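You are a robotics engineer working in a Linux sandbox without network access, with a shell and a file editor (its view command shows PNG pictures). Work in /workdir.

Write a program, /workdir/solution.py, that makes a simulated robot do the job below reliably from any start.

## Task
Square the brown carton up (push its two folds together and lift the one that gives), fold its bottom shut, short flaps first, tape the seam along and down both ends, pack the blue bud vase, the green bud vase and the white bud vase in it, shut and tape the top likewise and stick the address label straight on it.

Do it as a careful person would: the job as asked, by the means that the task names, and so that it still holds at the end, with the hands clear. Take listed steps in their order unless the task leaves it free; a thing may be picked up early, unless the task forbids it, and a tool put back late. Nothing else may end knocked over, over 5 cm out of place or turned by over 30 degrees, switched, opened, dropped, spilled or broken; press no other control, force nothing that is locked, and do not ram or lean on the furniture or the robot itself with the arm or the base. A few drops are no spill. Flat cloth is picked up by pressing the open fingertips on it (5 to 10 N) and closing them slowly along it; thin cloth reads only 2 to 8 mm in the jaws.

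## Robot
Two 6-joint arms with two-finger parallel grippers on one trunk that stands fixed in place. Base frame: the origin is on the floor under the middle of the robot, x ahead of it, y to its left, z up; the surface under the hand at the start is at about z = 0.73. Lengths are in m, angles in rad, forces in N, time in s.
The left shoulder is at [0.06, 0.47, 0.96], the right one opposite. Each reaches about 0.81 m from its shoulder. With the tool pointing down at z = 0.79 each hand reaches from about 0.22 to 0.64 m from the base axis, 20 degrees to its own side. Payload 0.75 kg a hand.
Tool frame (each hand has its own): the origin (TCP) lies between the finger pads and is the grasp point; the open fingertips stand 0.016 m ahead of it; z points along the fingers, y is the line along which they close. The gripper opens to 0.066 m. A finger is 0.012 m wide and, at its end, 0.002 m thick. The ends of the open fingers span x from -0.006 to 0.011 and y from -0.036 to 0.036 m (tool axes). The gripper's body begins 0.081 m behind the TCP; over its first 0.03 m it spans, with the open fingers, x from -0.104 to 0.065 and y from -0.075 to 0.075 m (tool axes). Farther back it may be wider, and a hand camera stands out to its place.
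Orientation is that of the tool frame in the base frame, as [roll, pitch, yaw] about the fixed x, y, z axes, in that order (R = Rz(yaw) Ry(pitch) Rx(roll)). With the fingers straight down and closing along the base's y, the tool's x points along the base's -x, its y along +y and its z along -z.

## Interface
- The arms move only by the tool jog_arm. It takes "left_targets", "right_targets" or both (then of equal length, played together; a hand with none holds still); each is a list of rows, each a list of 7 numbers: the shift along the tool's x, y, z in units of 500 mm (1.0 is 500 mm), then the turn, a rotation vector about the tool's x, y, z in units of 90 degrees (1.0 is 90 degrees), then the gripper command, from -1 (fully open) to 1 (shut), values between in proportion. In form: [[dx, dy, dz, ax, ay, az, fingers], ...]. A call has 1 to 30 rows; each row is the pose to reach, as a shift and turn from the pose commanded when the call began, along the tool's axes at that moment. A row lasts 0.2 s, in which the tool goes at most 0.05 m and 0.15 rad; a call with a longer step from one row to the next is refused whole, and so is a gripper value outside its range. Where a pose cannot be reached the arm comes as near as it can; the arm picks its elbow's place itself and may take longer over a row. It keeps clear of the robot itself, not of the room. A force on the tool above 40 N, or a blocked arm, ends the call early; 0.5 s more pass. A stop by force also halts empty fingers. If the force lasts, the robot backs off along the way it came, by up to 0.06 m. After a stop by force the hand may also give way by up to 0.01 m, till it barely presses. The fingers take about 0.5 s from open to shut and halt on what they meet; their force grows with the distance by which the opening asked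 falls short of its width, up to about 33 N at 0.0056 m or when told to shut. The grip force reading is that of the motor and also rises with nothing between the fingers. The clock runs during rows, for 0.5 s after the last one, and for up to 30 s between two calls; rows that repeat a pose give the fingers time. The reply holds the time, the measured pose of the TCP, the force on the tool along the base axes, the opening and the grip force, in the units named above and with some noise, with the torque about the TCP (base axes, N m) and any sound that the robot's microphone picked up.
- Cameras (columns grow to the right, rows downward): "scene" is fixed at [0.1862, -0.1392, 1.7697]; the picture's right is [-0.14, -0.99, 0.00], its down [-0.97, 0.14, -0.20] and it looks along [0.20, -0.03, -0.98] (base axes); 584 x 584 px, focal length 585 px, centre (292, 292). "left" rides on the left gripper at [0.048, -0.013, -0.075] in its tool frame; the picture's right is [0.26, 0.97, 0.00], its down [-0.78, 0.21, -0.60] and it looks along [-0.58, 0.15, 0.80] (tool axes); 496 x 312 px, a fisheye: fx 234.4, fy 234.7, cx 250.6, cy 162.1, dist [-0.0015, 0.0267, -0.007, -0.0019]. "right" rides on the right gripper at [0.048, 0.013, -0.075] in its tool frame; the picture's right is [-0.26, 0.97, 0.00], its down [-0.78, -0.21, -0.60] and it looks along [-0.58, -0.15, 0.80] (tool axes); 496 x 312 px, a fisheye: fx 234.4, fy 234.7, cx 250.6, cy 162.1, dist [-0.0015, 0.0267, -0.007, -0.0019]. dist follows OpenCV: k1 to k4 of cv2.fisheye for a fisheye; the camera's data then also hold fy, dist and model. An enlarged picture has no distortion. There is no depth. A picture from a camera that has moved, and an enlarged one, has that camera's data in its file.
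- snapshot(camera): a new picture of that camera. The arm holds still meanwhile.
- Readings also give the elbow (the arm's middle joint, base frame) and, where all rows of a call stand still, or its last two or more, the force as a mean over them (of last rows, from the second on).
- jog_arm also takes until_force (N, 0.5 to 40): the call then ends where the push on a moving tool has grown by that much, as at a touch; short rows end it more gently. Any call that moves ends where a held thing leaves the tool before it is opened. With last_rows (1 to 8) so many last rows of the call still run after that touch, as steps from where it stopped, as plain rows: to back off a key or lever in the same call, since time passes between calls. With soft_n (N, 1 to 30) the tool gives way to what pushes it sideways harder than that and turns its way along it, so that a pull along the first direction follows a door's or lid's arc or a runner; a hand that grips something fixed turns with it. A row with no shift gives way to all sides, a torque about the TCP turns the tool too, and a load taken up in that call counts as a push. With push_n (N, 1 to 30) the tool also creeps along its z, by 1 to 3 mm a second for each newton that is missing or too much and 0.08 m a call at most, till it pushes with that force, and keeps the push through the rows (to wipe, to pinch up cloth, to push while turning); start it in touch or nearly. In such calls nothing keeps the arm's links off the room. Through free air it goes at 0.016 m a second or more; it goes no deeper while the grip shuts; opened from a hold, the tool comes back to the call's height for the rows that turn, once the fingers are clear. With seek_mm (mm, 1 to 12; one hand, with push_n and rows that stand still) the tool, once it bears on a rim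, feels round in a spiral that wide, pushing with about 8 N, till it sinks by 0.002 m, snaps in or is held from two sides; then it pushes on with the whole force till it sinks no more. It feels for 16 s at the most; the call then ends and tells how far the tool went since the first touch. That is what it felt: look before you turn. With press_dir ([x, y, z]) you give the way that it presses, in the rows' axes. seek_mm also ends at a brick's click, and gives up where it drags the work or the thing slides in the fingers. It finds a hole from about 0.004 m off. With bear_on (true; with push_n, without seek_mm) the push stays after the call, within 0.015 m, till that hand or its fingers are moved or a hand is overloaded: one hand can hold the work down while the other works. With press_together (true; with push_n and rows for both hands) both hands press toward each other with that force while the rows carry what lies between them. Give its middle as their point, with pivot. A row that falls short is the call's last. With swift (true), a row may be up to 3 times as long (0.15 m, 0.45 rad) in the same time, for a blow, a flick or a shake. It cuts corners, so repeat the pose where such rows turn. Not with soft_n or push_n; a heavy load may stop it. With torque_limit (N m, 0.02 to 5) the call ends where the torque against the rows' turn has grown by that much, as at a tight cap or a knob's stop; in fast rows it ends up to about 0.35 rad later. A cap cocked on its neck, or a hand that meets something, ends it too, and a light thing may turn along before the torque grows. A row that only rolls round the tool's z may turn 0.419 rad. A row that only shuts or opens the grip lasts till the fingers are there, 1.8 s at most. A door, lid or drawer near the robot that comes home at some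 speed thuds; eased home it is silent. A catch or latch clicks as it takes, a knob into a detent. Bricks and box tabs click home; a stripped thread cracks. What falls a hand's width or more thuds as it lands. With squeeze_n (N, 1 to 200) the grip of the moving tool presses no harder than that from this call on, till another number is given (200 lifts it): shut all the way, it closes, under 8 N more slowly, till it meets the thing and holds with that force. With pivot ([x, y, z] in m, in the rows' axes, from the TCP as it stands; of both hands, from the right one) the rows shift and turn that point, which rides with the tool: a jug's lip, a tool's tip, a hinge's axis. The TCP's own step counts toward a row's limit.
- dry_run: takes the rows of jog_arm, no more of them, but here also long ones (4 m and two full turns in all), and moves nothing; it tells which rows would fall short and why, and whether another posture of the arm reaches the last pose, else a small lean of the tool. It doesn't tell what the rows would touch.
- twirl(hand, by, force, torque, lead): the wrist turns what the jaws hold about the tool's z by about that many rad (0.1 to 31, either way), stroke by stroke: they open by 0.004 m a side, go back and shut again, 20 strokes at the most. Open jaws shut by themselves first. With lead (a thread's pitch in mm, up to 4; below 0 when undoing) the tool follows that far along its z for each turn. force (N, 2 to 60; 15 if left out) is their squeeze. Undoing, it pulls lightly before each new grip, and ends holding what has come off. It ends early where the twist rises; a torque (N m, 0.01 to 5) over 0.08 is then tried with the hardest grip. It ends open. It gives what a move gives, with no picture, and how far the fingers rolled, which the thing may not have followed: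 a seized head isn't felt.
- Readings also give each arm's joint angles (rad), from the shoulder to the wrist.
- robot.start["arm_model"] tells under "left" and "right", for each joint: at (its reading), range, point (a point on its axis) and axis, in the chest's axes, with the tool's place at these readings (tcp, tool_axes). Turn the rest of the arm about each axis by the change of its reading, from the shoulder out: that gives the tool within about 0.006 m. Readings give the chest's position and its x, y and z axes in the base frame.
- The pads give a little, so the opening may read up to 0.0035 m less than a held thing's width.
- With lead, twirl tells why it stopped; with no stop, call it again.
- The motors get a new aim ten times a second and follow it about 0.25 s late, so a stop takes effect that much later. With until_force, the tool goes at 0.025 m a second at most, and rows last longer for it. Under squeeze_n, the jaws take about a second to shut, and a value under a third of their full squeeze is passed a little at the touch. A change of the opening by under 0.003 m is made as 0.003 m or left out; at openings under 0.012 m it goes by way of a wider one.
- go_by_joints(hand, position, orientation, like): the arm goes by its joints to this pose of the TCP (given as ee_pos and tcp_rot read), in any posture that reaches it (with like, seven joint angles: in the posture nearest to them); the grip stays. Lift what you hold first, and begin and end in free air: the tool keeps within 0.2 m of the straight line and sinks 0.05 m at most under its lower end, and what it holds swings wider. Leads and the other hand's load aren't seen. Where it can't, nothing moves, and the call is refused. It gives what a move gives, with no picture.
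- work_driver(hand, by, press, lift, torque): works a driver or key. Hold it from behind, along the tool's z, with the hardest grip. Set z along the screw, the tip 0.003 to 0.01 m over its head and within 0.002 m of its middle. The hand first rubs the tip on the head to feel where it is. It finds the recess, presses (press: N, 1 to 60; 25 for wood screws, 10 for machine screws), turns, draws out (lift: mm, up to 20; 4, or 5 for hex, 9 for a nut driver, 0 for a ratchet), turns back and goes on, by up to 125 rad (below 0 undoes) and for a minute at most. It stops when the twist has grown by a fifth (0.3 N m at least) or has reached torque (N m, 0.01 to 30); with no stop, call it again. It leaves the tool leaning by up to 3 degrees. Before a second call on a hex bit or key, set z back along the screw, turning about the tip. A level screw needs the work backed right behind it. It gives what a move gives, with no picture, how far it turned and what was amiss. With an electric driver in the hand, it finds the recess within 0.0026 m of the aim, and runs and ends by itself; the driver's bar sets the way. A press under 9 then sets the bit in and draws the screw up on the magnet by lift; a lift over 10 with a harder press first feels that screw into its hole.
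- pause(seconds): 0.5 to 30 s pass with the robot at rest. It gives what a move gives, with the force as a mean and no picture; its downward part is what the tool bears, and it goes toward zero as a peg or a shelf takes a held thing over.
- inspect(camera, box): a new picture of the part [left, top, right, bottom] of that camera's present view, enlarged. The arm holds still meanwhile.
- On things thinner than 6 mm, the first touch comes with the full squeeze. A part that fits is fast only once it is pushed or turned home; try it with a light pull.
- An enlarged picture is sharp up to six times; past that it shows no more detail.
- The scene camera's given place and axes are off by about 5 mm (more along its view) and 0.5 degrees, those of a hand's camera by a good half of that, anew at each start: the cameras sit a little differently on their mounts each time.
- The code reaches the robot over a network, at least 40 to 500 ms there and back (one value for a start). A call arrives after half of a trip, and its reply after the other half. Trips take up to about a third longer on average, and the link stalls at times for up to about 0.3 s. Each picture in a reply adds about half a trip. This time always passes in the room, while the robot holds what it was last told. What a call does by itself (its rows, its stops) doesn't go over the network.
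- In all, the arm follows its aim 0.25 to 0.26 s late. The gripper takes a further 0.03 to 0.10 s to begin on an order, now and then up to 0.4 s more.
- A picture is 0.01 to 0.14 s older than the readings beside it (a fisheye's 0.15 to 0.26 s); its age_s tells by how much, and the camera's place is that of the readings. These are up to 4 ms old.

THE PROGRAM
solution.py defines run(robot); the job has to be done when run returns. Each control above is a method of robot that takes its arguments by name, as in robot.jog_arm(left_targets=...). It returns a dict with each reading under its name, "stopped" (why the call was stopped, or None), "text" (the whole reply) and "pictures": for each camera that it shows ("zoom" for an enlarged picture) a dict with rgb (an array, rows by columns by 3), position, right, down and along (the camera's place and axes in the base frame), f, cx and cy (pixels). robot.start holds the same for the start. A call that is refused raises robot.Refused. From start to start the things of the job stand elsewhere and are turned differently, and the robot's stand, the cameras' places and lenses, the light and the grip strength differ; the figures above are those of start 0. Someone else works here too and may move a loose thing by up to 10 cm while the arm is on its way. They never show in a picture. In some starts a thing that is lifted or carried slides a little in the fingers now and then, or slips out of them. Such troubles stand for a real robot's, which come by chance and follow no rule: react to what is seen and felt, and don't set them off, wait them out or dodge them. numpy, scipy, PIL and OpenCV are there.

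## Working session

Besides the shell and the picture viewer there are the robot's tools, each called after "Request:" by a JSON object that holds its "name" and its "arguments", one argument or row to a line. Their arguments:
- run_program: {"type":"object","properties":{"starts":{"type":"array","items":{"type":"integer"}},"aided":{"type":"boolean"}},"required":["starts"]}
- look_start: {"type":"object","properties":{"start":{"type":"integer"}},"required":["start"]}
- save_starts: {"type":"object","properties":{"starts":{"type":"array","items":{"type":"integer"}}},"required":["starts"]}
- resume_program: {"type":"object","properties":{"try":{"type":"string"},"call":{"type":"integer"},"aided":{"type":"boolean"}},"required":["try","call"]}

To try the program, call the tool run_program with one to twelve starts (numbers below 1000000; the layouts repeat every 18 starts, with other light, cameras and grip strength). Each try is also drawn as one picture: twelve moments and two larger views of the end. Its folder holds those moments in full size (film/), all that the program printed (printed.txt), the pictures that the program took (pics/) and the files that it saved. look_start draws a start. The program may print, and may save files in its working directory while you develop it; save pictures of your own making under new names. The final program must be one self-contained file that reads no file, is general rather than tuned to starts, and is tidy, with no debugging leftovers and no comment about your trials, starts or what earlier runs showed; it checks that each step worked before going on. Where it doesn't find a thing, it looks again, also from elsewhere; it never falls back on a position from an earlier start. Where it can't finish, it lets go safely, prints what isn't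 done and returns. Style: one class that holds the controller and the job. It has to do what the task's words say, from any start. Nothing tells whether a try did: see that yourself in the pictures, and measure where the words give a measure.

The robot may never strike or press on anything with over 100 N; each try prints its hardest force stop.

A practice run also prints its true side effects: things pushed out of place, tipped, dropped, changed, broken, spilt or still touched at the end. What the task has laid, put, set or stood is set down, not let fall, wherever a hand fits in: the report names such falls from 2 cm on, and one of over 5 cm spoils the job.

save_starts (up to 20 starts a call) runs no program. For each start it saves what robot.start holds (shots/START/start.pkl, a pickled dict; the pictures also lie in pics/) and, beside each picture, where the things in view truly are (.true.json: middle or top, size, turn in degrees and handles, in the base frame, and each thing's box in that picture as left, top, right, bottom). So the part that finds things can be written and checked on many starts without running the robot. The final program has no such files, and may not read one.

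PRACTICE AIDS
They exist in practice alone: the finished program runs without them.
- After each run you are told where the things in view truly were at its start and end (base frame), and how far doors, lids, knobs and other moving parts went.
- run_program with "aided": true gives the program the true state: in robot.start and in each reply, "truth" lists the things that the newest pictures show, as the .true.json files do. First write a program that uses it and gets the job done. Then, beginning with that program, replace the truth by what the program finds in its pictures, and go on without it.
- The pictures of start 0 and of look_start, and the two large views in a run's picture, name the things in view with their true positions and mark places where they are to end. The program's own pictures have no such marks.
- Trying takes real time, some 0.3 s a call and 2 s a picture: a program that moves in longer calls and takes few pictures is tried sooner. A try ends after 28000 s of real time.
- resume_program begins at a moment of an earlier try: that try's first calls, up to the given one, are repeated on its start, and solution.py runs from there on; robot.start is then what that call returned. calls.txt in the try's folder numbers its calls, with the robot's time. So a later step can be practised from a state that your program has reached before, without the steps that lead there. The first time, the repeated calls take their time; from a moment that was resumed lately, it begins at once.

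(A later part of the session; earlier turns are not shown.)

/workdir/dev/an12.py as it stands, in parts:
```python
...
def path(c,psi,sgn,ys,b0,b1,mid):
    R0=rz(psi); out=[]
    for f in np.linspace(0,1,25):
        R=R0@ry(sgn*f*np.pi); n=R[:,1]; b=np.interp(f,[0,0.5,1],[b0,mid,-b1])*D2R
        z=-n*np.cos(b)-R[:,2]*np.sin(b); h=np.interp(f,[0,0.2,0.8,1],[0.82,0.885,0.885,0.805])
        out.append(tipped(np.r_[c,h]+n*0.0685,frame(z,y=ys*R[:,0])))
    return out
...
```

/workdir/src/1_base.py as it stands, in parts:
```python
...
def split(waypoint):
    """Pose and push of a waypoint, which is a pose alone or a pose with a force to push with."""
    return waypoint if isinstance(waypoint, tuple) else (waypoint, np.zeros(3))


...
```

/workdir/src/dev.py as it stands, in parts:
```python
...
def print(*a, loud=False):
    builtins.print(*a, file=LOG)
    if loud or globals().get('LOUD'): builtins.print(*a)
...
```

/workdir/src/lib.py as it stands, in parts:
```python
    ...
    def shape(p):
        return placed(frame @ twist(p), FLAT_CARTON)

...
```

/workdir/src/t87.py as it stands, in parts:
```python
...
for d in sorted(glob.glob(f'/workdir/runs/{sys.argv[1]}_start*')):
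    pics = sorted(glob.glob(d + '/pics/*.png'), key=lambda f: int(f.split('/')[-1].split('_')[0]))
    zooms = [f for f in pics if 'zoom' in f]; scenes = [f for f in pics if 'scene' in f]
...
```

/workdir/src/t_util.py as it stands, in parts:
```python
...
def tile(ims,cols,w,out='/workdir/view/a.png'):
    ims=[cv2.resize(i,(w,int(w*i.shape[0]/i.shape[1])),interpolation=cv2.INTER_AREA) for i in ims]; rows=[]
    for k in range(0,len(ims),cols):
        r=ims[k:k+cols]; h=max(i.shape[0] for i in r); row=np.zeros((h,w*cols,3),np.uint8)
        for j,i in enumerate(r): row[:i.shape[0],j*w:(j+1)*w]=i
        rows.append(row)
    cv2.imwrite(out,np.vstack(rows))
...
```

```bash
cd /workdir/src; ls ../runs/174_start4106/pics | grep png | awk -F_ '$1>=690' | sort -n | tr '\n' ' '; cat t80.py; sed -n 690,775p ../runs/174_start4106/calls.txt | tr '\n' ';'
```

```text
691_left.png 706_right.png 709_right.png 715_right.png 719_zoom.png 729_right.png 732_scene.png 735_zoom.png 739_left.png 743_right.png 747_zoom.png 750_left.png 756_right.png 759_right.png 765_right.png 769_zoom.png 780_right.png 783_scene.png 786_zoom.png 789_left.png 793_right.png 797_zoom.png 800_left.png 806_left.png 809_left.png 815_left.png 826_right.png 829_right.png 836_right.png 839_zoom.png 849_right.png 852_scene.png 855_zoom.png 859_left.png 863_right.png 870_zoom.png 885_zoom.png 901_scene.png 904_zoom.png 908_left.png 911_left.png 916_right.png 921_right.png 929_zoom.png 944_zoom.png 960_scene.png 963_zoom.png 967_left.png 970_left.png 975_right.png 980_right.png 988_zoom.png 1003_zoom.png 1019_scene.png 1022_zoom.png 1026_left.png 1029_left.png 1034_right.png 1039_right.png 1047_zoom.png 1062_zoom.png from t_util import *
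run=sys.argv[1]; names=sys.argv[4:]
ims=[]
for n in names:
    f=glob.glob(f'/workdir/runs/{run}/pics/{n}_*.png')[0]; im=cv2.imread(f); cv2.putText(im,n,(5,25),0,0.8,(0,255,255),2); ims.append(im)
tile(ims,int(sys.argv[2]),int(sys.argv[3]))
690 1140.2 s pause;691 1140.5 s snapshot;692 1142.1 s go_by_joints;693 1143.2 s go_by_joints;694 1144.2 s go_by_joints;695 1144.5 s inspect;696 1146.2 s go_by_joints;697 1147.4 s pause;698 1147.7 s snapshot;699 1149.7 s go_by_joints;700 1150.6 s go_by_joints;701 1152.0 s jog_arm;702 1154.3 s go_by_joints;703 1155.6 s pause;704 1155.8 s snapshot;705 1157.4 s jog_arm;706 1158.7 s pause;707 1158.9 s snapshot;708 1160.8 s jog_arm;709 1162.8 s jog_arm;710 1164.1 s pause;711 1166.0 s jog_arm;712 1167.3 s pause;713 1167.5 s snapshot;714 1169.2 s jog_arm;715 1171.4 s jog_arm;716 1172.8 s jog_arm;717 1173.0 s inspect;718 1176.4 s jog_arm;719 1179.6 s jog_arm;720 1180.6 s jog_arm;721 1181.9 s jog_arm;722 1184.2 s jog_arm;723 1185.5 s jog_arm;724 1186.9 s jog_arm;725 1188.9 s go_by_joints;726 1190.1 s pause;727 1190.4 s snapshot;728 1191.5 s go_by_joints;729 1193.3 s go_by_joints;730 1193.6 s snapshot;731 1194.7 s go_by_joints;732 1195.7 s go_by_joints;733 1196.0 s inspect;734 1197.8 s go_by_joints;735 1199.1 s pause;736 1199.3 s snapshot;737 1201.2 s go_by_joints;738 1202.6 s go_by_joints;739 1203.9 s pause;740 1204.2 s snapshot;741 1205.8 s go_by_joints;742 1206.9 s go_by_joints;743 1207.8 s go_by_joints;744 1208.1 s inspect;745 1209.8 s go_by_joints;746 1211.0 s pause;747 1211.3 s snapshot;748 1213.2 s go_by_joints;749 1214.1 s go_by_joints;750 1215.4 s jog_arm;751 1217.5 s go_by_joints;752 1218.7 s pause;753 1219.0 s snapshot;754 1220.5 s jog_arm;755 1221.7 s pause;756 1222.0 s snapshot;757 1223.9 s jog_arm;758 1226.0 s jog_arm;759 1227.3 s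 pause;760 1229.2 s jog_arm;761 1230.5 s pause;762 1230.7 s snapshot;763 1232.8 s jog_arm;764 1234.2 s jog_arm;765 1235.8 s jog_arm;766 1236.7 s jog_arm;767 1238.9 s jog_arm;768 1240.5 s jog_arm;769 1242.4 s go_by_joints;770 1244.0 s jog_arm;771 1246.6 s go_by_joints;772 1247.9 s pause;773 1248.1 s snapshot;774 1249.6 s jog_arm;775 1250.9 s pause;
```

```bash
cd /workdir/src; python3 t80.py 174_start4106 4 400 719 735 786 797 839 855 870 885 904 929 944 963; echo ok
```

```text
ok
```

View /workdir/view/a.png

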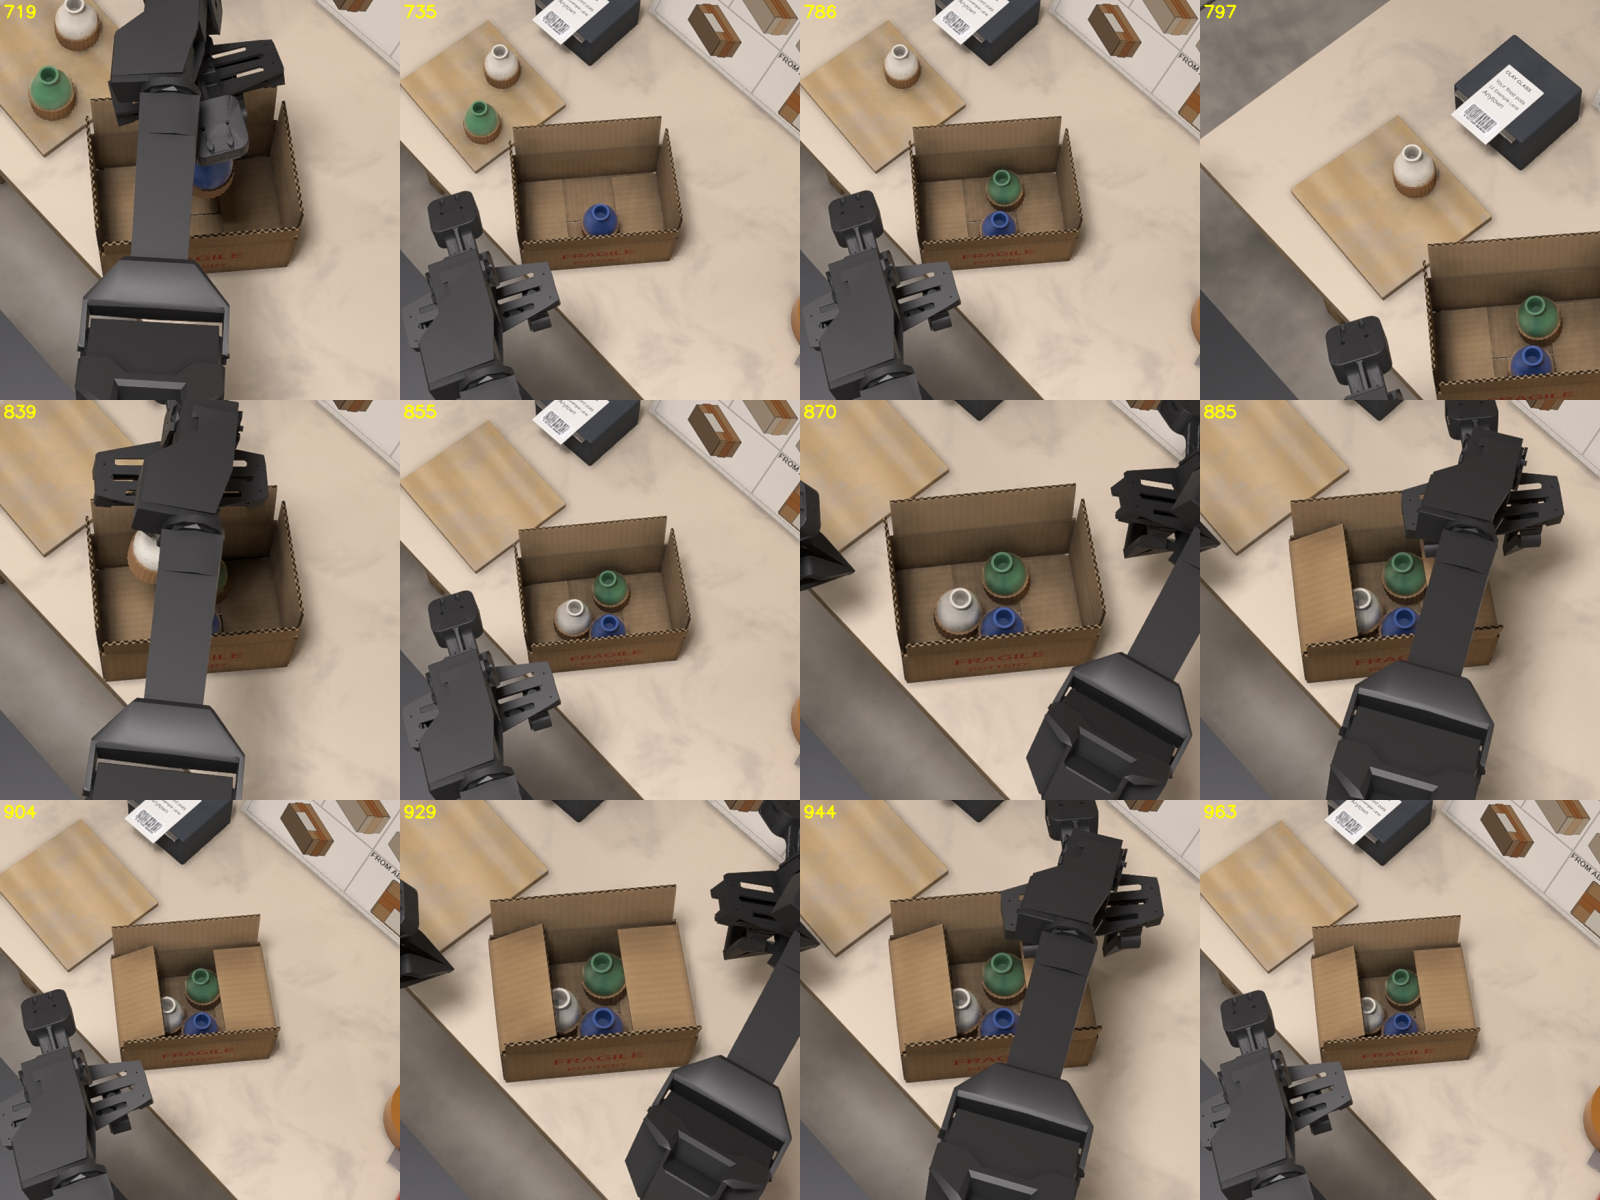

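```bash
cd /workdir/src; grep -n -i "slot" [1-9]_*.py; grep -n "HALF_L\b.*=\|SHORT_H.*=\|VASE.*=" [1-9]_*.py | head -20; awk '/def vase_grasps|def pack_vase|def packed_at|def set_vase_down|def take_vase/{p=1} p{print NR": "$0}' 8_stages.py | sed -n 1,190p
```

```text
5_moves.py:371:SLOTS = [((-0.021, 0.034), 90, (80, 72, 64), (0.004, -0.007)), ((-0.021, -0.034), -90, (80, 72, 64), (0.004, 0.004)),
5_moves.py:397:def packing_way(slot, skew):
5_moves.py:398:    """The vase's frames in the carton's frame, from above the flaps down into its slot."""
5_moves.py:399:    (x, y), heading, _, (dx, dy) = slot
6_control.py:32:        self.sightings, self.places, self.vases, self.slots = [], [], {}, list(SLOTS)
8_stages.py:647:        slot = self.slots[0]
8_stages.py:648:        (heading, pitch), margin = best_hold('right', self.vases[colour], slot[2], self.obstacles([colour]))
8_stages.py:650:            self.relay(colour, slot[2])
8_stages.py:651:            (heading, pitch), _ = best_hold('right', self.vases[colour], slot[2], self.obstacles([colour]))
8_stages.py:655:            return [standing(self.box, True) @ T @ on_neck(pitch) for T in packing_way(slot, skew)]
8_stages.py:666:        inward = -0.01 * np.sign(slot[0][0]) * toward(self.box[2])
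9_job.py:76:            place = self.slots[0][0]
9_job.py:77:        self.slots.remove(min(self.slots, key=lambda slot: norm(np.subtract(slot[0], place))))
1_base.py:34:HALF_L, HALF_W, LONG_H, SHORT_H, FLAP, CARD = 0.1, 0.065, 0.048, 0.0445, 0.066, 0.0035
2_models.py:5:VASE_RADIUS, BOARD_TOP, LABEL_Z = 0.0265, TABLE + 0.012, TABLE + 0.075
5_moves.py:368:VASE_POINTS = drum(0 * Z, (VASE_RADIUS, 0), (VASE_RADIUS, 0.03))[::2]
595:     def take_vase(self, side, colour, heading, pitch):
596:         """Lifts a vase a little by its neck, and takes it anew if it sits badly."""
597:         def hand(back):
598:             return vase_frame(self.vases[colour], heading) @ on_neck(pitch, back)
599: 
600:         self.reach(side, [hand(0.06), hand(0)], NECK_OPENING)
601:         self.look_at_vase(side, colour)
602:         for tries in range(3):
603:             self.settle(0.012, **{side: hand(0.027)})
604:             self.look_at_vase(side, colour)
605:             self.settle(0.006, **{side: [hand(0.018), shifted(hand(0), -0.0015 * tries * toward(heading))]})
606:             self.fingers(side, 0, 20)
607:             self.note('neck', self.opening[side])  # dev
608:             self.hold(side, colour, 0.1, 0.03 * Z, VASE_POINTS, on_neck(pitch))
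609:             self.glide(0.01, **{side: [raised(hand(0), up) for up in (0.002, 0.005, 0.035)]})
610:             self.check_vase(side)
611:             if self.sits_deep(side) or tries == 2:
612:                 return
613:             self.glide(0.004, **{side: raised(hand(0), 0.002)})
614:             self.let_go(side, NECK_OPENING)
615:             self.note_vase(colour, self.vases[colour])
616: 
617:     def check_vase(self, side):
618:         if not 0.016 < self.opening[side] < 0.026:
619:             self.let_go(side, NECK_OPENING)
620:             raise Trouble('a vase is not in the fingers')
621: 
622:     def set_vase_down(self, side, foot):
623:         colour, grasp = self.load[side].name, self.load[side].grasp
624:         pitch = -np.arcsin(grasp[2, 2]) / DEG
625:         down = vase_frame(foot, best_hold(side, foot, (pitch,), self.obstacles())[0][0]) @ grasp
626:         self.reach(side, [raised(down, 0.035), down])
627:         self.check_vase(side)
628:         self.settle(0.01, **{side: raised(down, 0.012)})
629:         self.glide(0.004, **{side: raised(down, -0.002)})
630:         self.let_go(side, NECK_OPENING)
631:         self.lift_off(side)
632:         self.note_vase(colour, foot)
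633: 
634:     def relay(self, colour, pitches):
635:         """Has the left hand bring a vase within the right one's reach."""
636:         foot, blocks = self.vases[colour], self.obstacles([colour])
637:         (heading, pitch), _ = best_hold('left', foot, (80, 70, 60), blocks)
638:         spot, margin = plan_relay(pitch, pitches, self.blocks['board'][0], self.edge, blocks)
639:         self.note('relay', spot, margin)  # dev
640:         if margin < 0:
641:             raise Trouble(f'there is no room to hand the {colour} vase on')
642:         self.take_vase('left', colour, heading, pitch)
643:         self.set_vase_down('left', spot)
644:         self.park('left')
645: 
646:     def pack_vase(self, colour):
647:         slot = self.slots[0]
648:         (heading, pitch), margin = best_hold('right', self.vases[colour], slot[2], self.obstacles([colour]))
649:         if margin < 0.01:
650:             self.relay(colour, slot[2])
651:             (heading, pitch), _ = best_hold('right', self.vases[colour], slot[2], self.obstacles([colour]))
652:         self.take_vase('right', colour, heading, pitch)
653: 
654:         def way(skew):
655:             return [standing(self.box, True) @ T @ on_neck(pitch) for T in packing_way(slot, skew)]
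656: 
657:         skew = max((0, -5, 5, -10, 10),
658:                    key=lambda each: min(ease(easiest('right', way(each))), 0.15) - 0.002 * abs(each))
659:         self.reach('right', way(skew))
660:         self.check_vase('right')
661:         self.follow_box()
662:         self.settle(0.012, right=way(skew)[1:3])
663:         self.glide(0.005, right=way(skew)[3:])
664:         self.rep('down')  # dev
665:         self.let_go('right', 0.036)
666:         inward = -0.01 * np.sign(slot[0][0]) * toward(self.box[2])
667:         self.glide(0.01, right=[raised(way(skew)[-1], 0.02), shifted(way(skew)[2], inward)])
668:         self.lift_off('right', height=0.08)
669: 
670:     def packed_at(self, colour):
671:         """Looks down into the carton for a patch of a vase's glaze. Gives its place there, or None."""
672:         frame = standing(self.box, True)
673:         places = grid(np.arange(-0.08, 0.081, 0.005), np.arange(-0.045, 0.046, 0.005), [0])
674:         spots = apply(frame, places)
675:         for view in self.tour('right', frame[:3, 3], 0.27, 3, (65, 80, 95, 110), cone=16):
676:             view = self.true(view)[0]
677:             glaze = np.nan_to_num(sample(view['maps'][colour], project(view, spots[:, None] + 0.014 * RING))).mean(1)
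678:             self.note('packed', colour, [round(float(np.nan_to_num(sample(view['maps'][c], project(view, spots[:, None] + 0.014 * RING))).mean(axis=1).max()), 2) for c in COLOURS])  # dev
679:             if glaze.max() > 0.65:
680:                 self.note('at', places[glaze > glaze.max() - 0.1, :2].mean(axis=0))  # dev
681:                 return places[glaze > glaze.max() - 0.1, :2].mean(axis=0)
682:         return None
683: 
684:     # ------------------------------------------------------------ the label
685: 
686:     def label_hold(self):
687:         """The skew with which the left hand takes the label and the pitch with which it lays it on."""
688:         def margins(hold):
689:             yield 0.0236 - 0.0001 * sum(hold)
690:             peeling = carry(level(*self.label[:2], LABEL_Z, self.label[2]), peeling_way(hold[0]))
691:             yield leeway('left', peeling, LABEL_OPENING, self.obstacles(['feeder']) + [TABLE_BLOCK])
692:             sticking = carry(standing(self.box, True) @ LABEL_PLACE, sticking_way(*hold))
693:             yield leeway('left', sticking, 0, self.obstacles(['carton']))
694: 
695:         return best_of(itertools.product((0, 15, 30, 45), (36, 48)), margins)[0]
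696: 
697:     def take_label(self):
698:         """Pinches the end that stands out from the feeder and peels the label off."""
699:         self.find_label()
700:         self.peeling = self.label_hold()
701:         way = [level(*self.label[:2], LABEL_Z, self.label[2]) @ T for T in peeling_way(self.peeling[0])]
702:         self.reach('left', way, LABEL_OPENING)
703:         views = self.true(self.snapshot('left'), self.zoom([*self.label[:2], LABEL_Z], 0.12))
704:         now, share, _ = refine(views, 'paper', label_shape, self.label, [0.01, 0.01, 0.05], (0.01, 0.005, 0.003))
705:         self.note('label near', self.peeling, (now - self.label) * [1000, 1000, 1 / DEG], share)  # dev
706:         if share < 0.25 or norm(now[:2] - self.label[:2]) > 0.007:
707:             raise Trouble('the label has been moved')
708:         self.settle(0.01, left=way[1])
709:         self.glide(0.002, {'left': 0}, left=way[2])
710:         self.fingers('left', 0)
711:         self.glide(0.006, left=way[3:])
712:         corners = held_label_shape([LABEL_HALF[0], 0, 0, 35 * DEG, 0])[0]
713:         self.hold('left', 'label', 0, 0 * Z, corners, on_label(self.peeling[0], 28, 35))
714: 
715:     def put_label_back(self):
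716:         way = [level(*self.label[:2], LABEL_Z, self.label[2]) @ T for T in peeling_way(self.peeling[0])[::-1]]
717:         self.reach('left', way)
718:         self.glide(0.006, left=way[1:4])
719:         self.let_go('left', LABEL_OPENING)
720:         self.glide(0.006, left=way[4:])
721:         self.park('left')
722: 
723:     def aim_label(self, place, lean):
724:         """Where to bring the label that hangs over its place, given how the cameras see it sit in the fingers."""
725:         def fit(views):
726:             found, share, _ = refine(views, 'paper', held_label_shape, guess, [0.01, 0.01, 0.1, 0.1, 0.003],
727:                                      (0.015, 0.008, 0.004, 0.003))
728:             self.note('label', (found - guess) * [1000, 1000, 1 / DEG, 1 / DEG, 1000], share)  # dev
729:             return found if share > 0.4 else None
730: 
731:         end = apply(place, LABEL_HALF * X)
732:         found = guess = [*end[:2], bearing(place[:3, 0]), lean * DEG, end[2] + 0.01]
733:         with suppress(*[Trouble] * self.retrying):
734:             tour = self.tour('right', end, 0.2, 3, (50, 65), unit(place[:3, 0] + Z))
735:             found = self.search('the held label', end, 0.12, tour, fit)
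736:         return level(*end, guess[2]) @ inverse(level(*found[:2], end[2], found[2])) @ place
737: 
738:     def lay_label(self):
739:         """Lays the label down on the carton and has the right hand pin it while the left one lets go."""
740:         skew, pitch = self.peeling
741:         self.reach('left', carry(standing(self.box, True) @ LABEL_PLACE, sticking_way(skew, pitch)))
742:         place = self.follow_box() @ LABEL_PLACE
743:         self.settle(0.01, left=place @ on_label(skew, pitch, pitch + 7, 0, 0.01))
744:         way = self.aim_label(place, pitch + 7) @ np.array(sticking_way(skew, pitch))
745:         self.reach('right', carry(place, [pressing(0.13, 0, 0.06), pressing(-0.04, 0)]), 0)
746:         self.settle(0.02, right=place @ pressing(0.04, 0, 0.05)[0])
747:         self.settle(0.004, left=raised(way[1], 0.01))
748:         self.glide(0.004, left=list(way[1:5]))
749:         self.press(place, [(0.036, 0), (0.01, 0)])
750:         self.glide(0.01, right=carry(place, [pressing(0.01, 0, 0.006), pressing(0.01, 0), pressing(0.01, 0, 0, 7)]))
751:         self.let_go('left', 0.008)
752:         self.glide(0.004, left=way[5])
753:         self.glide(left=raised(shifted(way[5], -0.04 * way[5][:3, 2]), 0.04))
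754:         self.glide(0.01, right=carry(place, [pressing(0.01, 0), pressing(0.01, 0, 0.03)]))
755:         self.park('left')
756: 
757:     def smooth_label(self):
758:         place = standing(self.box, True) @ LABEL_PLACE
759:         if norm(tip_of(self.goal('right')) - place[:3, 3]) > 0.05:
760:             self.reach('right', carry(place, [pressing(0, 0, 0.04), pressing(-0.04, 0), pressing(0.04, 0)]), 0)
761:         self.press(place, itertools.product((-0.024, -0.043, 0, 0.022, 0.043), (0, -0.021, 0.021)))
762:         self.lift_off('right')
763: 
764:     def label_turn(self):
765:         """By how much the label on the carton is turned from the seam; None if it is not seen there."""
766:         place = standing(self.box, True) @ LABEL_PLACE
767:         views = [*self.tour('left', place[:3, 3], 0.25, 1, (55, 70), cone=40)]
768:         self.park()
769:         views.append(self.zoom(place[:3, 3], 0.14))
770:         shape, guess = partial(label_shape, height=place[2, 3]), [*place[:2, 3], self.box[2]]
771:         start, score = seek(self.true(*views), 'paper', shape, guess, 0.025, np.arange(-20, 21, 4) * DEG, 0.003)
772:         found, share, _ = refine(self.true(*views), 'paper', shape, start, [0.02, 0.02, 0.1], (0.004, 0.003))
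773:         self.note('label on', (found - guess) * [1000, 1000, 1 / DEG], score, share)  # dev
774:         return abs(found[2] - self.box[2]) if score > 0.18 and share > 0.4 else None
775: 
776:     def press(self, frame, spots):
777:         for x, y in spots:
778:             down = [pressing(x, y, 0.012), pressing(x, y), pressing(x, y, 0, 7)]
779:             self.glide(0.012, right=carry(frame, down + down[::-1]))
780: 
```

```bash
cd /workdir/src; sed -n 362,412p 5_moves.py; sed -n 560,595p 8_stages.py; grep -n "def vase_shape" -A14 2_models.py; cd ..; for r in runs/17[234]_*; do :; done; ls runs | tail -30 | tr '\n' ' '
```

```text
    return best_site(ranges, WORK_SITE, lambda site: work_margins(site, blocks, edge))


# Vases. A vase's frame lies in its foot, x toward the heading of the hand that holds it.

NECK_OPENING = 0.046
VASE_POINTS = drum(0 * Z, (VASE_RADIUS, 0), (VASE_RADIUS, 0.03))[::2]
# Where the vases go: close round the middle, so that the short flaps can be bent down past them. With each: the hand's
# heading and pitches, for its camera to stay inside the flaps, and the side from which the vase is slid into place.
SLOTS = [((-0.021, 0.034), 90, (80, 72, 64), (0.004, -0.007)), ((-0.021, -0.034), -90, (80, 72, 64), (0.004, 0.004)),
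         ((0.024, 0.002), -90, (89,), (0.014, 0))]


def on_neck(pitch, back=0.0):
    """A hand with the middle of its fingertips where a vase's neck begins."""
    R = tool(0, pitch)
    return tip_at(0.058 * Z - back * R[:, 2], R, 0.001)


def vase_frame(foot, heading):
    return level(*foot, heading)


def best_hold(side, foot, pitches, blocks):
    """The heading and pitch with which a hand best takes or leaves a vase, and the margin that it has."""
    def margins(hold):
        yield 0.03 - 0.004 * abs(wrap(hold[0] - ahead)) - 0.0004 * (pitches[0] - hold[1])
        way = [on_neck(hold[1], 0.06), on_neck(hold[1]), raised(on_neck(hold[1]), 0.035)]
        yield leeway(side, carry(vase_frame(foot, hold[0]), way), NECK_OPENING, blocks)

    ahead = bearing(foot - SHOULDER[side])
    return best_of([(ahead + turn * DEG, pitch) for pitch in pitches for turn in (0, 20, -20, 45, -45, 80, -80)],
                   margins)


def packing_way(slot, skew):
    """The vase's frames in the carton's frame, from above the flaps down into its slot."""
    (x, y), heading, _, (dx, dy) = slot
    floor, turn = CARD - LONG_H, spin(2, (heading + skew) * DEG)
    lean = -np.sign(x) * np.interp(abs(x + dx), [0.02, 0.04], [4, 10]) * DEG
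    return [pose([x + dx, y + dy, floor + up], spin(1, lean) @ turn) for up in (0.185, 0.105, 0.05, 0.009)] + [
        pose([x, y, floor], spin(1, -np.sign(x) * 4 * DEG) @ turn)]


def plan_relay(pitch, pitches, board, edge, blocks):
    """A free spot on the board or the table where the left hand can set a vase down for the right one."""
    def margins(spot):
        yield 0.03 - 0.02 * abs(spot[0] - 0.36) - 0.02 * abs(spot[1])
        inside = -block_distance((board[0], BOARD_HALF + Z), spot)
        yield (inside - 0.012) if inside > 0 else min(-inside - 0.02, spot[0] - edge - 0.02)
        yield spare(spot + 0.02 * Z + VASE_POINTS, blocks) - 0.005
        if self.strayed(0.012, 5) and stiff:
            z = 0.005 if self.upright else -0.022
            self.both(self.clamp(0, z, self.site), 0.012, clamping, (0, z), (0, z, 0.02), (0, z + 0.1, 0.025))
            self.find_box()

    def lay_down(self):
        """Lifts the carton by two spots near its front wall, so that it turns between them onto its back wall."""
        frame = self.clamp(0.037, -0.005, self.site)
        up, down = ((0.037, -0.005), (0.032, 0.034), (0.012, 0.049)), ((0, 0.037), (-0.021, 0.027), (-0.021, 0.005))
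        self.both(frame, 0.005, clamping, *[(y, z, 0, LIFTING_CLAMP) for y, z in up])
        self.wait(5)
        self.both(frame, 0.005, clamping, *[(y, z, 0, LIFTING_CLAMP) for y, z in down])
        self.both(frame, 0.005, clamping, (-0.027, -0.004, 0, LIFTING_CLAMP), (-0.027, -0.004))
        self.both(frame, 0.008, clamping, (-0.027, 0, 0.02), (-0.02, 0.08, 0.025))
        self.upright = True
        self.note_tube(laid(self.site))

    # ------------------------------------------------------------ packing

    def look_at_vase(self, side, colour):
        """Measures a vase with the camera of the hand that is about to take it."""
        foot = vase_below(*self.true(self.snapshot(side)), self.vases[colour])
        if foot is None:
            raise Trouble(f'the {colour} vase has been moved')
        self.note('vase', colour, (foot - self.vases[colour]) * 1000)  # dev
        self.note_vase(colour, foot)

    def sits_deep(self, side):
        """Whether the hand's camera sees the held vase well between the fingers and not out toward their tips."""
        view = self.true(self.snapshot(side))[0]
        frame = self.at(side) @ inverse(self.load[side].grasp)
        foot = vase_below(view, frame[:3, 3])
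        self.note('seat', None if foot is None else 1000 * apply(inverse(frame), foot), self.opening[side])  # dev
        return foot is None or apply(inverse(frame), foot)[0] > -0.005

    def take_vase(self, side, colour, heading, pitch):
120:def vase_shape(foot, colour):
121-    """The glazed part of a vase, above its brown sleeve. The darker the glaze, the more edge is lost in gloss."""
122-    swell = {'blue': 1.0, 'green': 1.035, 'white': 1.095}[colour]
123-    return [solid * [swell, swell, 1] + foot for solid in GLAZE]
124-
125-
126-def vase_blocks(foot):
127-    return [(pose(foot + 0.022 * Z), (VASE_RADIUS, 0.022)), (pose(foot + 0.055 * Z), (0.014, 0.015))]
128-
129-
130-def board_blocks(p):
131-    return [(level(p[0], p[1], TABLE + BOARD_HALF[2], p[2]), BOARD_HALF)]
132-
133-
134-def feeder_blocks(p):
163_start4088 163_start4090 163_start4091 163_start4094 164_start4094 165_start4094 166_start4094 167_start4094 168_start4094 169_start4094 170_start4094 171_start4094 172_start4048 172_start4052 172_start4054 172_start4073 172_start4091 172_start4094 173_start4100 173_start4101 173_start4102 173_start4103 173_start4104 173_start4105 174_start4106 174_start4107 174_start4108 174_start4109 174_start4110 174_start4111 
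```

```bash
cd /workdir/src; python3 t80.py 174_start4106 3 520 815 826 829 836 849 859; echo ok
```

```text
ok
```

View /workdir/view/a.png

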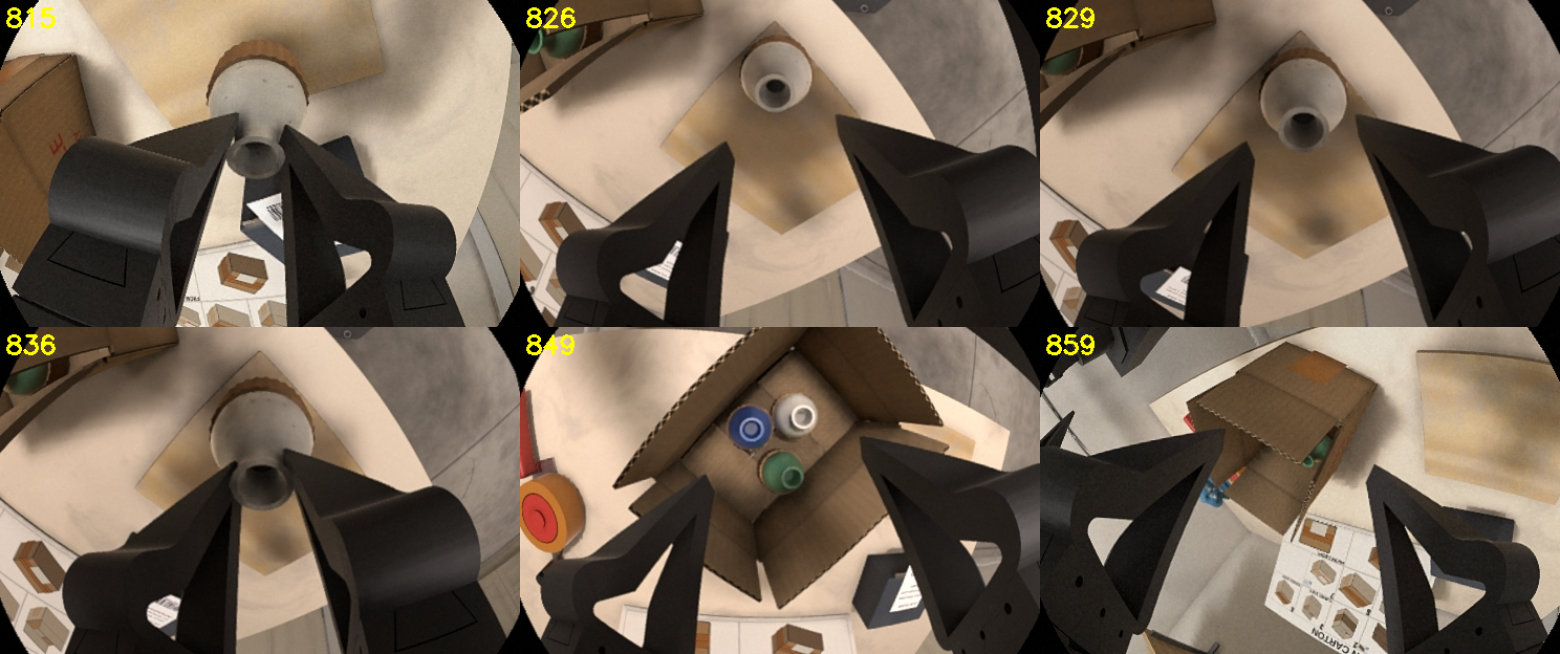

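```bash
cd /workdir/src; cat > t88.py <<'EOF'
from t_util import *
runs=sorted(glob.glob('/workdir/runs/173_*')+glob.glob('/workdir/runs/174_*'))
ims=[]
for r in runs:
    im=cv2.imread(glob.glob(r+'/film/11_*.png')[0])
    h,w=im.shape[:2]
    im=cv2.resize(im,(500,500*h//w),interpolation=cv2.INTER_CUBIC)
    cv2.putText(im,r[-4:],(5,25),0,0.8,(0,255,255),2); ims.append(im)
print(h,w)
tile(ims,4,500)
EOF
python3 t88.py; grep -n "def tape_is_on" -A32 [1-9]_*.py | cut -c1-150
```

```text
400 640
8_stages.py:487:    def tape_is_on(self):
8_stages.py-488-        return self.seam_is_taped() and all(map(self.end_is_taped, SIDES))
8_stages.py-489-
8_stages.py-490-    def tape_seam(self):
8_stages.py-491-        """Runs the gun up the far wall, along the seam and down the near wall, while the left hand holds the carton."""
8_stages.py-492-        frame = self.follow_box()
8_stages.py-493-        self.reach('right', [frame @ T @ self.grasp for T in TAPE_WAY])
8_stages.py-494-        self.measure_grasp()
8_stages.py-495-        self.start_tape()
8_stages.py-496-        slid, frame = max((self.box[:2] - frame[:2, 3]) @ frame[:2, 0], 0), standing(self.box, self.upright)
8_stages.py-497-        height = self.roll_tape(ROLLER_UP - 0.001, [(-0.09, 85), (-0.05 - slid / 2, 85), (-0.01 - slid, 85)])
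8_stages.py-498-        self.measure_grasp()
8_stages.py-499-        self.glide(left=carry(frame, [holding_down(TWO_TIPS, 0, 0, 0.025)]))
8_stages.py-500-        self.glide(0.02, {'left': 0.016}, left=carry(frame, [holding_aside(-0.053, 0.025)]))
8_stages.py-501-        self.glide(0.008, left=carry(frame, [holding_aside(-0.053), holding_aside(-0.053, 0, 12)]))
8_stages.py-502-        self.rep('aside')  # dev
8_stages.py-503-        height = self.roll_tape(height, [(0.023 - slid * 2 / 3, 82), (0.057 - slid / 3, 69), (0.09, 57)])
8_stages.py-504-        self.run_gun(0.008, *[(0.097, height, 55, *push) for push in ((2, 3), (0, 6), (0, 6), (2, 3))])
8_stages.py-505-        self.measure_grasp()
8_stages.py-506-        self.run_gun(0.006, (0.097, height, 55, 2, 3), (0.1, height + 0.008, 50),
8_stages.py-507-                     (ROLLER_OUT + 0.02, height + 0.004, 40))
8_stages.py-508-        hop = (-0.053, 0), (-0.053, 0.015), (-0.028, 0.015), (-0.028, 0)
8_stages.py-509-        self.glide(0.008, left=carry(frame, [holding_aside(*spot) for spot in hop]))
8_stages.py-510-        self.glide(left=carry(frame, [holding_aside(-0.028, 0, 17), holding_aside(-0.028, 0, 17, 2)]))
8_stages.py-511-        self.rep('in')  # dev
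8_stages.py-512-        self.end_tape()
8_stages.py-513-        self.rep('ended')  # dev
8_stages.py-514-        self.glide(left=carry(frame, [holding_aside(-0.028), holding_aside(-0.03, 0.02), holding_aside(-0.15, 0.08)]))
8_stages.py-515-        self.glide(right=carry(frame, [gun_at(0.12, 0.06, 70, 0.03) @ self.grasp]))
8_stages.py-516-        self.measure_grasp()
8_stages.py-517-
8_stages.py-518-    # ------------------------------------------------------------ moving the standing carton
8_stages.py-519-
```

View /workdir/view/a.png

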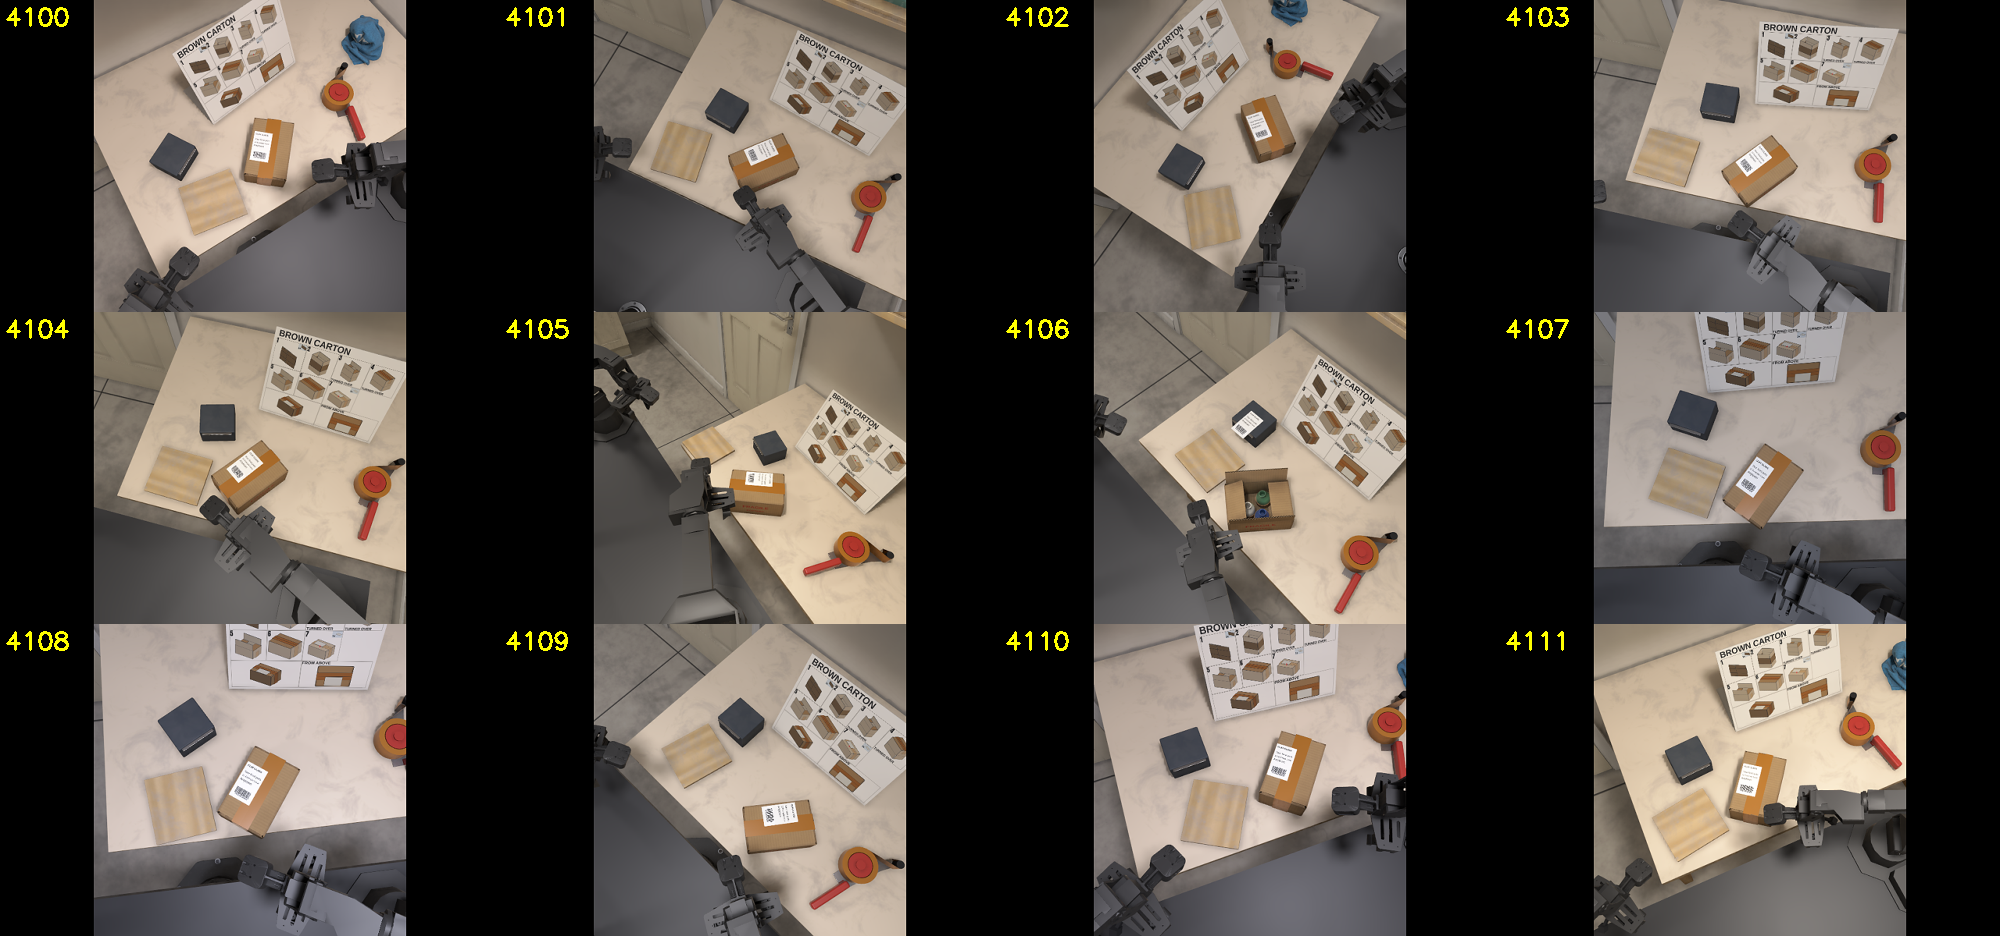

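```bash
cd /workdir/src; sed -n 455,487p 8_stages.py | cut -c1-140; for r in ../runs/173_* ../runs/174_*; do echo -n "$(basename $r): "; ls $r/pics | grep png | sort -n | tail -26 | sed 's/.png//; s/_left/L/; s/_right/R/; s/_zoom/z/; s/_scene/s/' | tr '\n' ' '; echo; done; head -30 t86.py
```

```text
        strips = spots[:, None] + np.linspace(-0.004, 0.004, 5)[:, None] * unit(spots[1] - spots[0])

        def redness(y, half):
            patches = strips[:, :, None] + np.linspace(y - half, y + half, 9)[:, None] * Y
            colours = colours_at(view, apply(frame, patches.reshape(-1, 3)))
            return np.log(np.median(colours.reshape(len(spots), -1, 3), axis=1)) @ [1, -1, 0]

        self.note('redder', np.round(100 * (redness(0, 0.016) - np.maximum(redness(-0.042, 0.008), redness(0.042, 0.008)))))  # dev
        return redness(0, 0.016) - np.maximum(redness(-0.042, 0.008), redness(0.042, 0.008)) > 0.035

    def tape_covers(self, views, spots):
        """Whether each spot shows tape in one view or another, since glare may bleach it in any of them."""
        return any(map(np.all, itertools.accumulate((self.tape_shows(view, spots) for view in views), np.logical_or)))

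    def seam_is_taped(self):
        top = standing(self.box, self.upright)[:3, 3]
        self.park()
        views = itertools.chain([self.zoom(top, 0.16)], self.tour('right', top, 0.36, 2, (40, 50, 60)))
        taped = self.tape_covers(views, grid(np.linspace(-0.09, 0.09, 19), [0], [LONG_H]))
        self.park()
        return taped

    def end_is_taped(self, side):
        """Looks with a hand at the end wall on its side."""
        frame = standing(self.box, self.upright)
        leg = grid([-SIGN[side] * (HALF_L + CARD)], [0], LONG_H - np.array([0.011, 0.02, 0.029]))
        views = self.tour(side, apply(frame, leg[1]), 0.2, 3, (55, 70, 85, 100), -SIGN[side] * frame[:3, 0])
        views = self.legs(views, frame, side)  # dev
        taped = self.tape_covers(views, leg)
        self.park(side)
        return taped

    def tape_is_on(self):
173_start4100: 1013s 1014z 1017R 1022z 1025L 1029R 1031z 1034L 1038L 1039z 1052z 1054z 1057R 1061R 1096z 1100L 1105R 1109L 1112z 1115s 1116z 1119L 1122L 1126L 1130L 1133L 
173_start4101: 1174z 1177L 1181R 1188z 1195z 1199L 1204R 1206z 1209L 1213L 1214z 1230z 1232z 1235R 1269z 1273L 1278R 1282L 1285z 1289s 1290z 1293L 1297L 1301L 1304L 1308L 
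173_start4102: 1034z 1040L 1045R 1050s 1053z 1056L 1060R 1062z 1065L 1069L 1070z 1086z 1088z 1092R 1126z 1130L 1135R 1139L 1142z 1145s 1146z 1149L 1152L 1156L 1160L 1163L 
173_start4103: 1138z 1143L 1148R 1153s 1156z 1159L 1163R 1165z 1168L 1173L 1174z 1187z 1189z 1192R 1226z 1230L 1235R 1239L 1242z 1245s 1246z 1249L 1252L 1256L 1259L 1262L 
173_start4104: 962z 967L 972R 977s 980z 983L 987R 989z 992L 997L 998z 1011z 1013z 1016R 1050z 1054L 1059R 1063L 1066z 1069s 1070z 1073L 1076L 1080L 1084L 1088L 
173_start4105: 1102R 1106R 1110L 1113z 1114z 1117L 1121L 1127L 1128z 1135z 1137z 1140R 1174z 1178L 1181L 1186R 1190R 1195L 1198z 1201s 1202z 1205L 1209L 1213L 1216L 1219L 
174_start4106: 870z 885z 901s 904z 908L 911L 916R 921R 929z 944z 960s 963z 967L 970L 975R 980R 988z 1003z 1019s 1022z 1026L 1029L 1034R 1039R 1047z 1062z 
174_start4107: 989z 994L 999R 1003s 1006z 1009L 1013R 1015z 1018L 1022L 1023z 1029z 1031z 1036R 1070z 1074L 1079R 1083L 1086z 1089s 1090z 1093L 1096L 1100L 1103L 1106L 
174_start4108: 1017z 1022L 1027R 1032s 1035z 1038L 1042R 1044z 1047L 1052L 1053z 1066z 1068z 1071R 1106z 1110L 1115R 1119L 1122z 1125s 1126z 1129L 1133L 1137L 1140L 1143L 
174_start4109: 1098z 1103L 1108R 1113s 1116z 1119L 1123R 1125z 1128L 1132L 1133z 1150z 1152z 1155R 1189z 1193L 1198R 1202L 1205z 1208s 1209z 1212L 1215L 1219L 1223L 1227L 
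174_start4110: 998z 1004L 1009R 1014s 1017z 1020L 1024R 1026z 1029L 1033L 1034z 1050z 1052z 1056R 1090z 1094L 1099R 1103L 1106z 1109s 1110z 1113L 1116L 1120L 1124L 1127L 
174_start4111: 936L 941R 945z 950L 955R 959s 962z 965L 969R 971z 974L 978L 979z 988z 990z 993R 1027z 1031L 1036R 1040L 1043z 1046s 1047z 1050L 1053L 1056L 
from t83 import *
A = [0.002, 0.002, 0.002, 0.04, 0.2, 0.12]; B = [0.01, 0.002, 0.01, 0.04, 0.2, 0.12]; C = [0.01, 0.002, 0.01, 0.15, 0.2, 0.2]; M = [0.005, 0.002, 0.005, 0.08, 0.2, 0.12]; L = [0.015, 0.004, 0.015, 0.25, 0.3, 0.3]
VAR = [(0, [A, B], 0.08), (1, [A, B], 0.08), (1, [A, C], 0.03), (1, [M], 0), (1, [C], 0), (1, [M, L], 0.05)]
def meas(view, hand, grasp, var, first):
    roll, spreads, bias = var; within = inverse(grasp)
    parts = [('red', lambda p: placed(hand @ twist(p) @ within, GUN_RED))] + roll * [('orange', lambda p: placed(hand @ twist(p) @ within, [GUN_ROLL]))]
    fits = [refine2(view, parts, np.zeros(6), s, (0.02, 0.012, 0.006, 0.003)) for s in (spreads[-1:] if first else spreads)]
    slip, share, _ = max(fits, key=lambda fit: fit[1] + bias * (fit is fits[0]))
    return grasp @ inverse(twist(slip)), share
for run in sys.argv[1:]:
    V, D = light(run); grasps = None; out = []
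    for v in V:
        if v['camera'] != 'right' or v.get('model') != 'fisheye': continue
        H = forward('right', v['qs']['right'] + v['errors'][18:24])
        g = [t for t in v['truth'] if t['name'] == 'red tape gun']
        if not g or norm(np.array(g[0]['handles'][0]) - H[:3, 3]) > 0.075 or g[0]['centre'][2] < 0.78:
            grasps = None; continue
        v = with_orange(v); first = grasps is None
        res = [meas(v, H, GUN_GRASP if first else grasps[k], var, first) for k, var in enumerate(VAR)]
        grasps = [r[0] for r in res]; G = true_gun(v['truth'], H @ inverse(grasps[1]))
        e = [1000 * G[:3, :3].T @ (G - H @ inverse(x))[:3, 3] for x in grasps]
        out.append([[x[2], norm(x[:2]), r[1]] for x, r in zip(e, res)])
    o = np.array(out); rms = np.sqrt(np.mean(o ** 2, axis=0)); mx = np.abs(o).max(axis=0)
    print(run[:3], run[9:], '%2d' % len(o), ' | '.join('%2.0f/%2.0f %2.0f/%2.0f %.2f' % (rms[k, 0], mx[k, 0], rms[k, 1], mx[k, 1], o[:, k, 2].min()) for k in range(len(VAR))), flush=True)
```

```bash
cd /workdir/src; ls ../runs/173_start4105/pics | grep png | sort -n | tail -42 | head -18 | tr '\n' ' '; cat > t89.py <<'EOF'
from t_util import *
import re
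ims=[]
for r in sorted(glob.glob('/workdir/runs/173_*')+glob.glob('/workdir/runs/174_*')):
    if r.endswith('4106'): continue
    fs=sorted(glob.glob(r+'/pics/*.png'),key=lambda f:int(os.path.basename(f).split('_')[0]))
    kinds=''.join(os.path.basename(f).split('_')[1][0] for f in fs)
    m=list(re.finditer('zl+r+s',kinds))[-1]
    seg=list(range(m.start(),m.end()))
    for k in 'lr':
        f=fs[[i for i in seg if kinds[i]==k][-1]]
        im=cv2.imread(f)[:230,90:410]; im=cv2.resize(im,None,fx=1.2,fy=1.2,interpolation=cv2.INTER_CUBIC)
        cv2.putText(im,r[-4:]+' '+os.path.basename(f)[:-4],(5,20),0,0.6,(0,255,255),2); ims.append(im)
tile(ims,6,320)
EOF
sed -i '1a import os' t89.py; python3 t89.py
```

```text
1041_zoom.png 1046_left.png 1051_right.png 1056_scene.png 1059_zoom.png 1062_left.png 1066_right.png 1068_zoom.png 1071_left.png 1075_left.png 1081_left.png 1082_zoom.png 1088_scene.png 1091_zoom.png 1095_left.png 1098_left.png 1102_right.png 1106_right.png 
```

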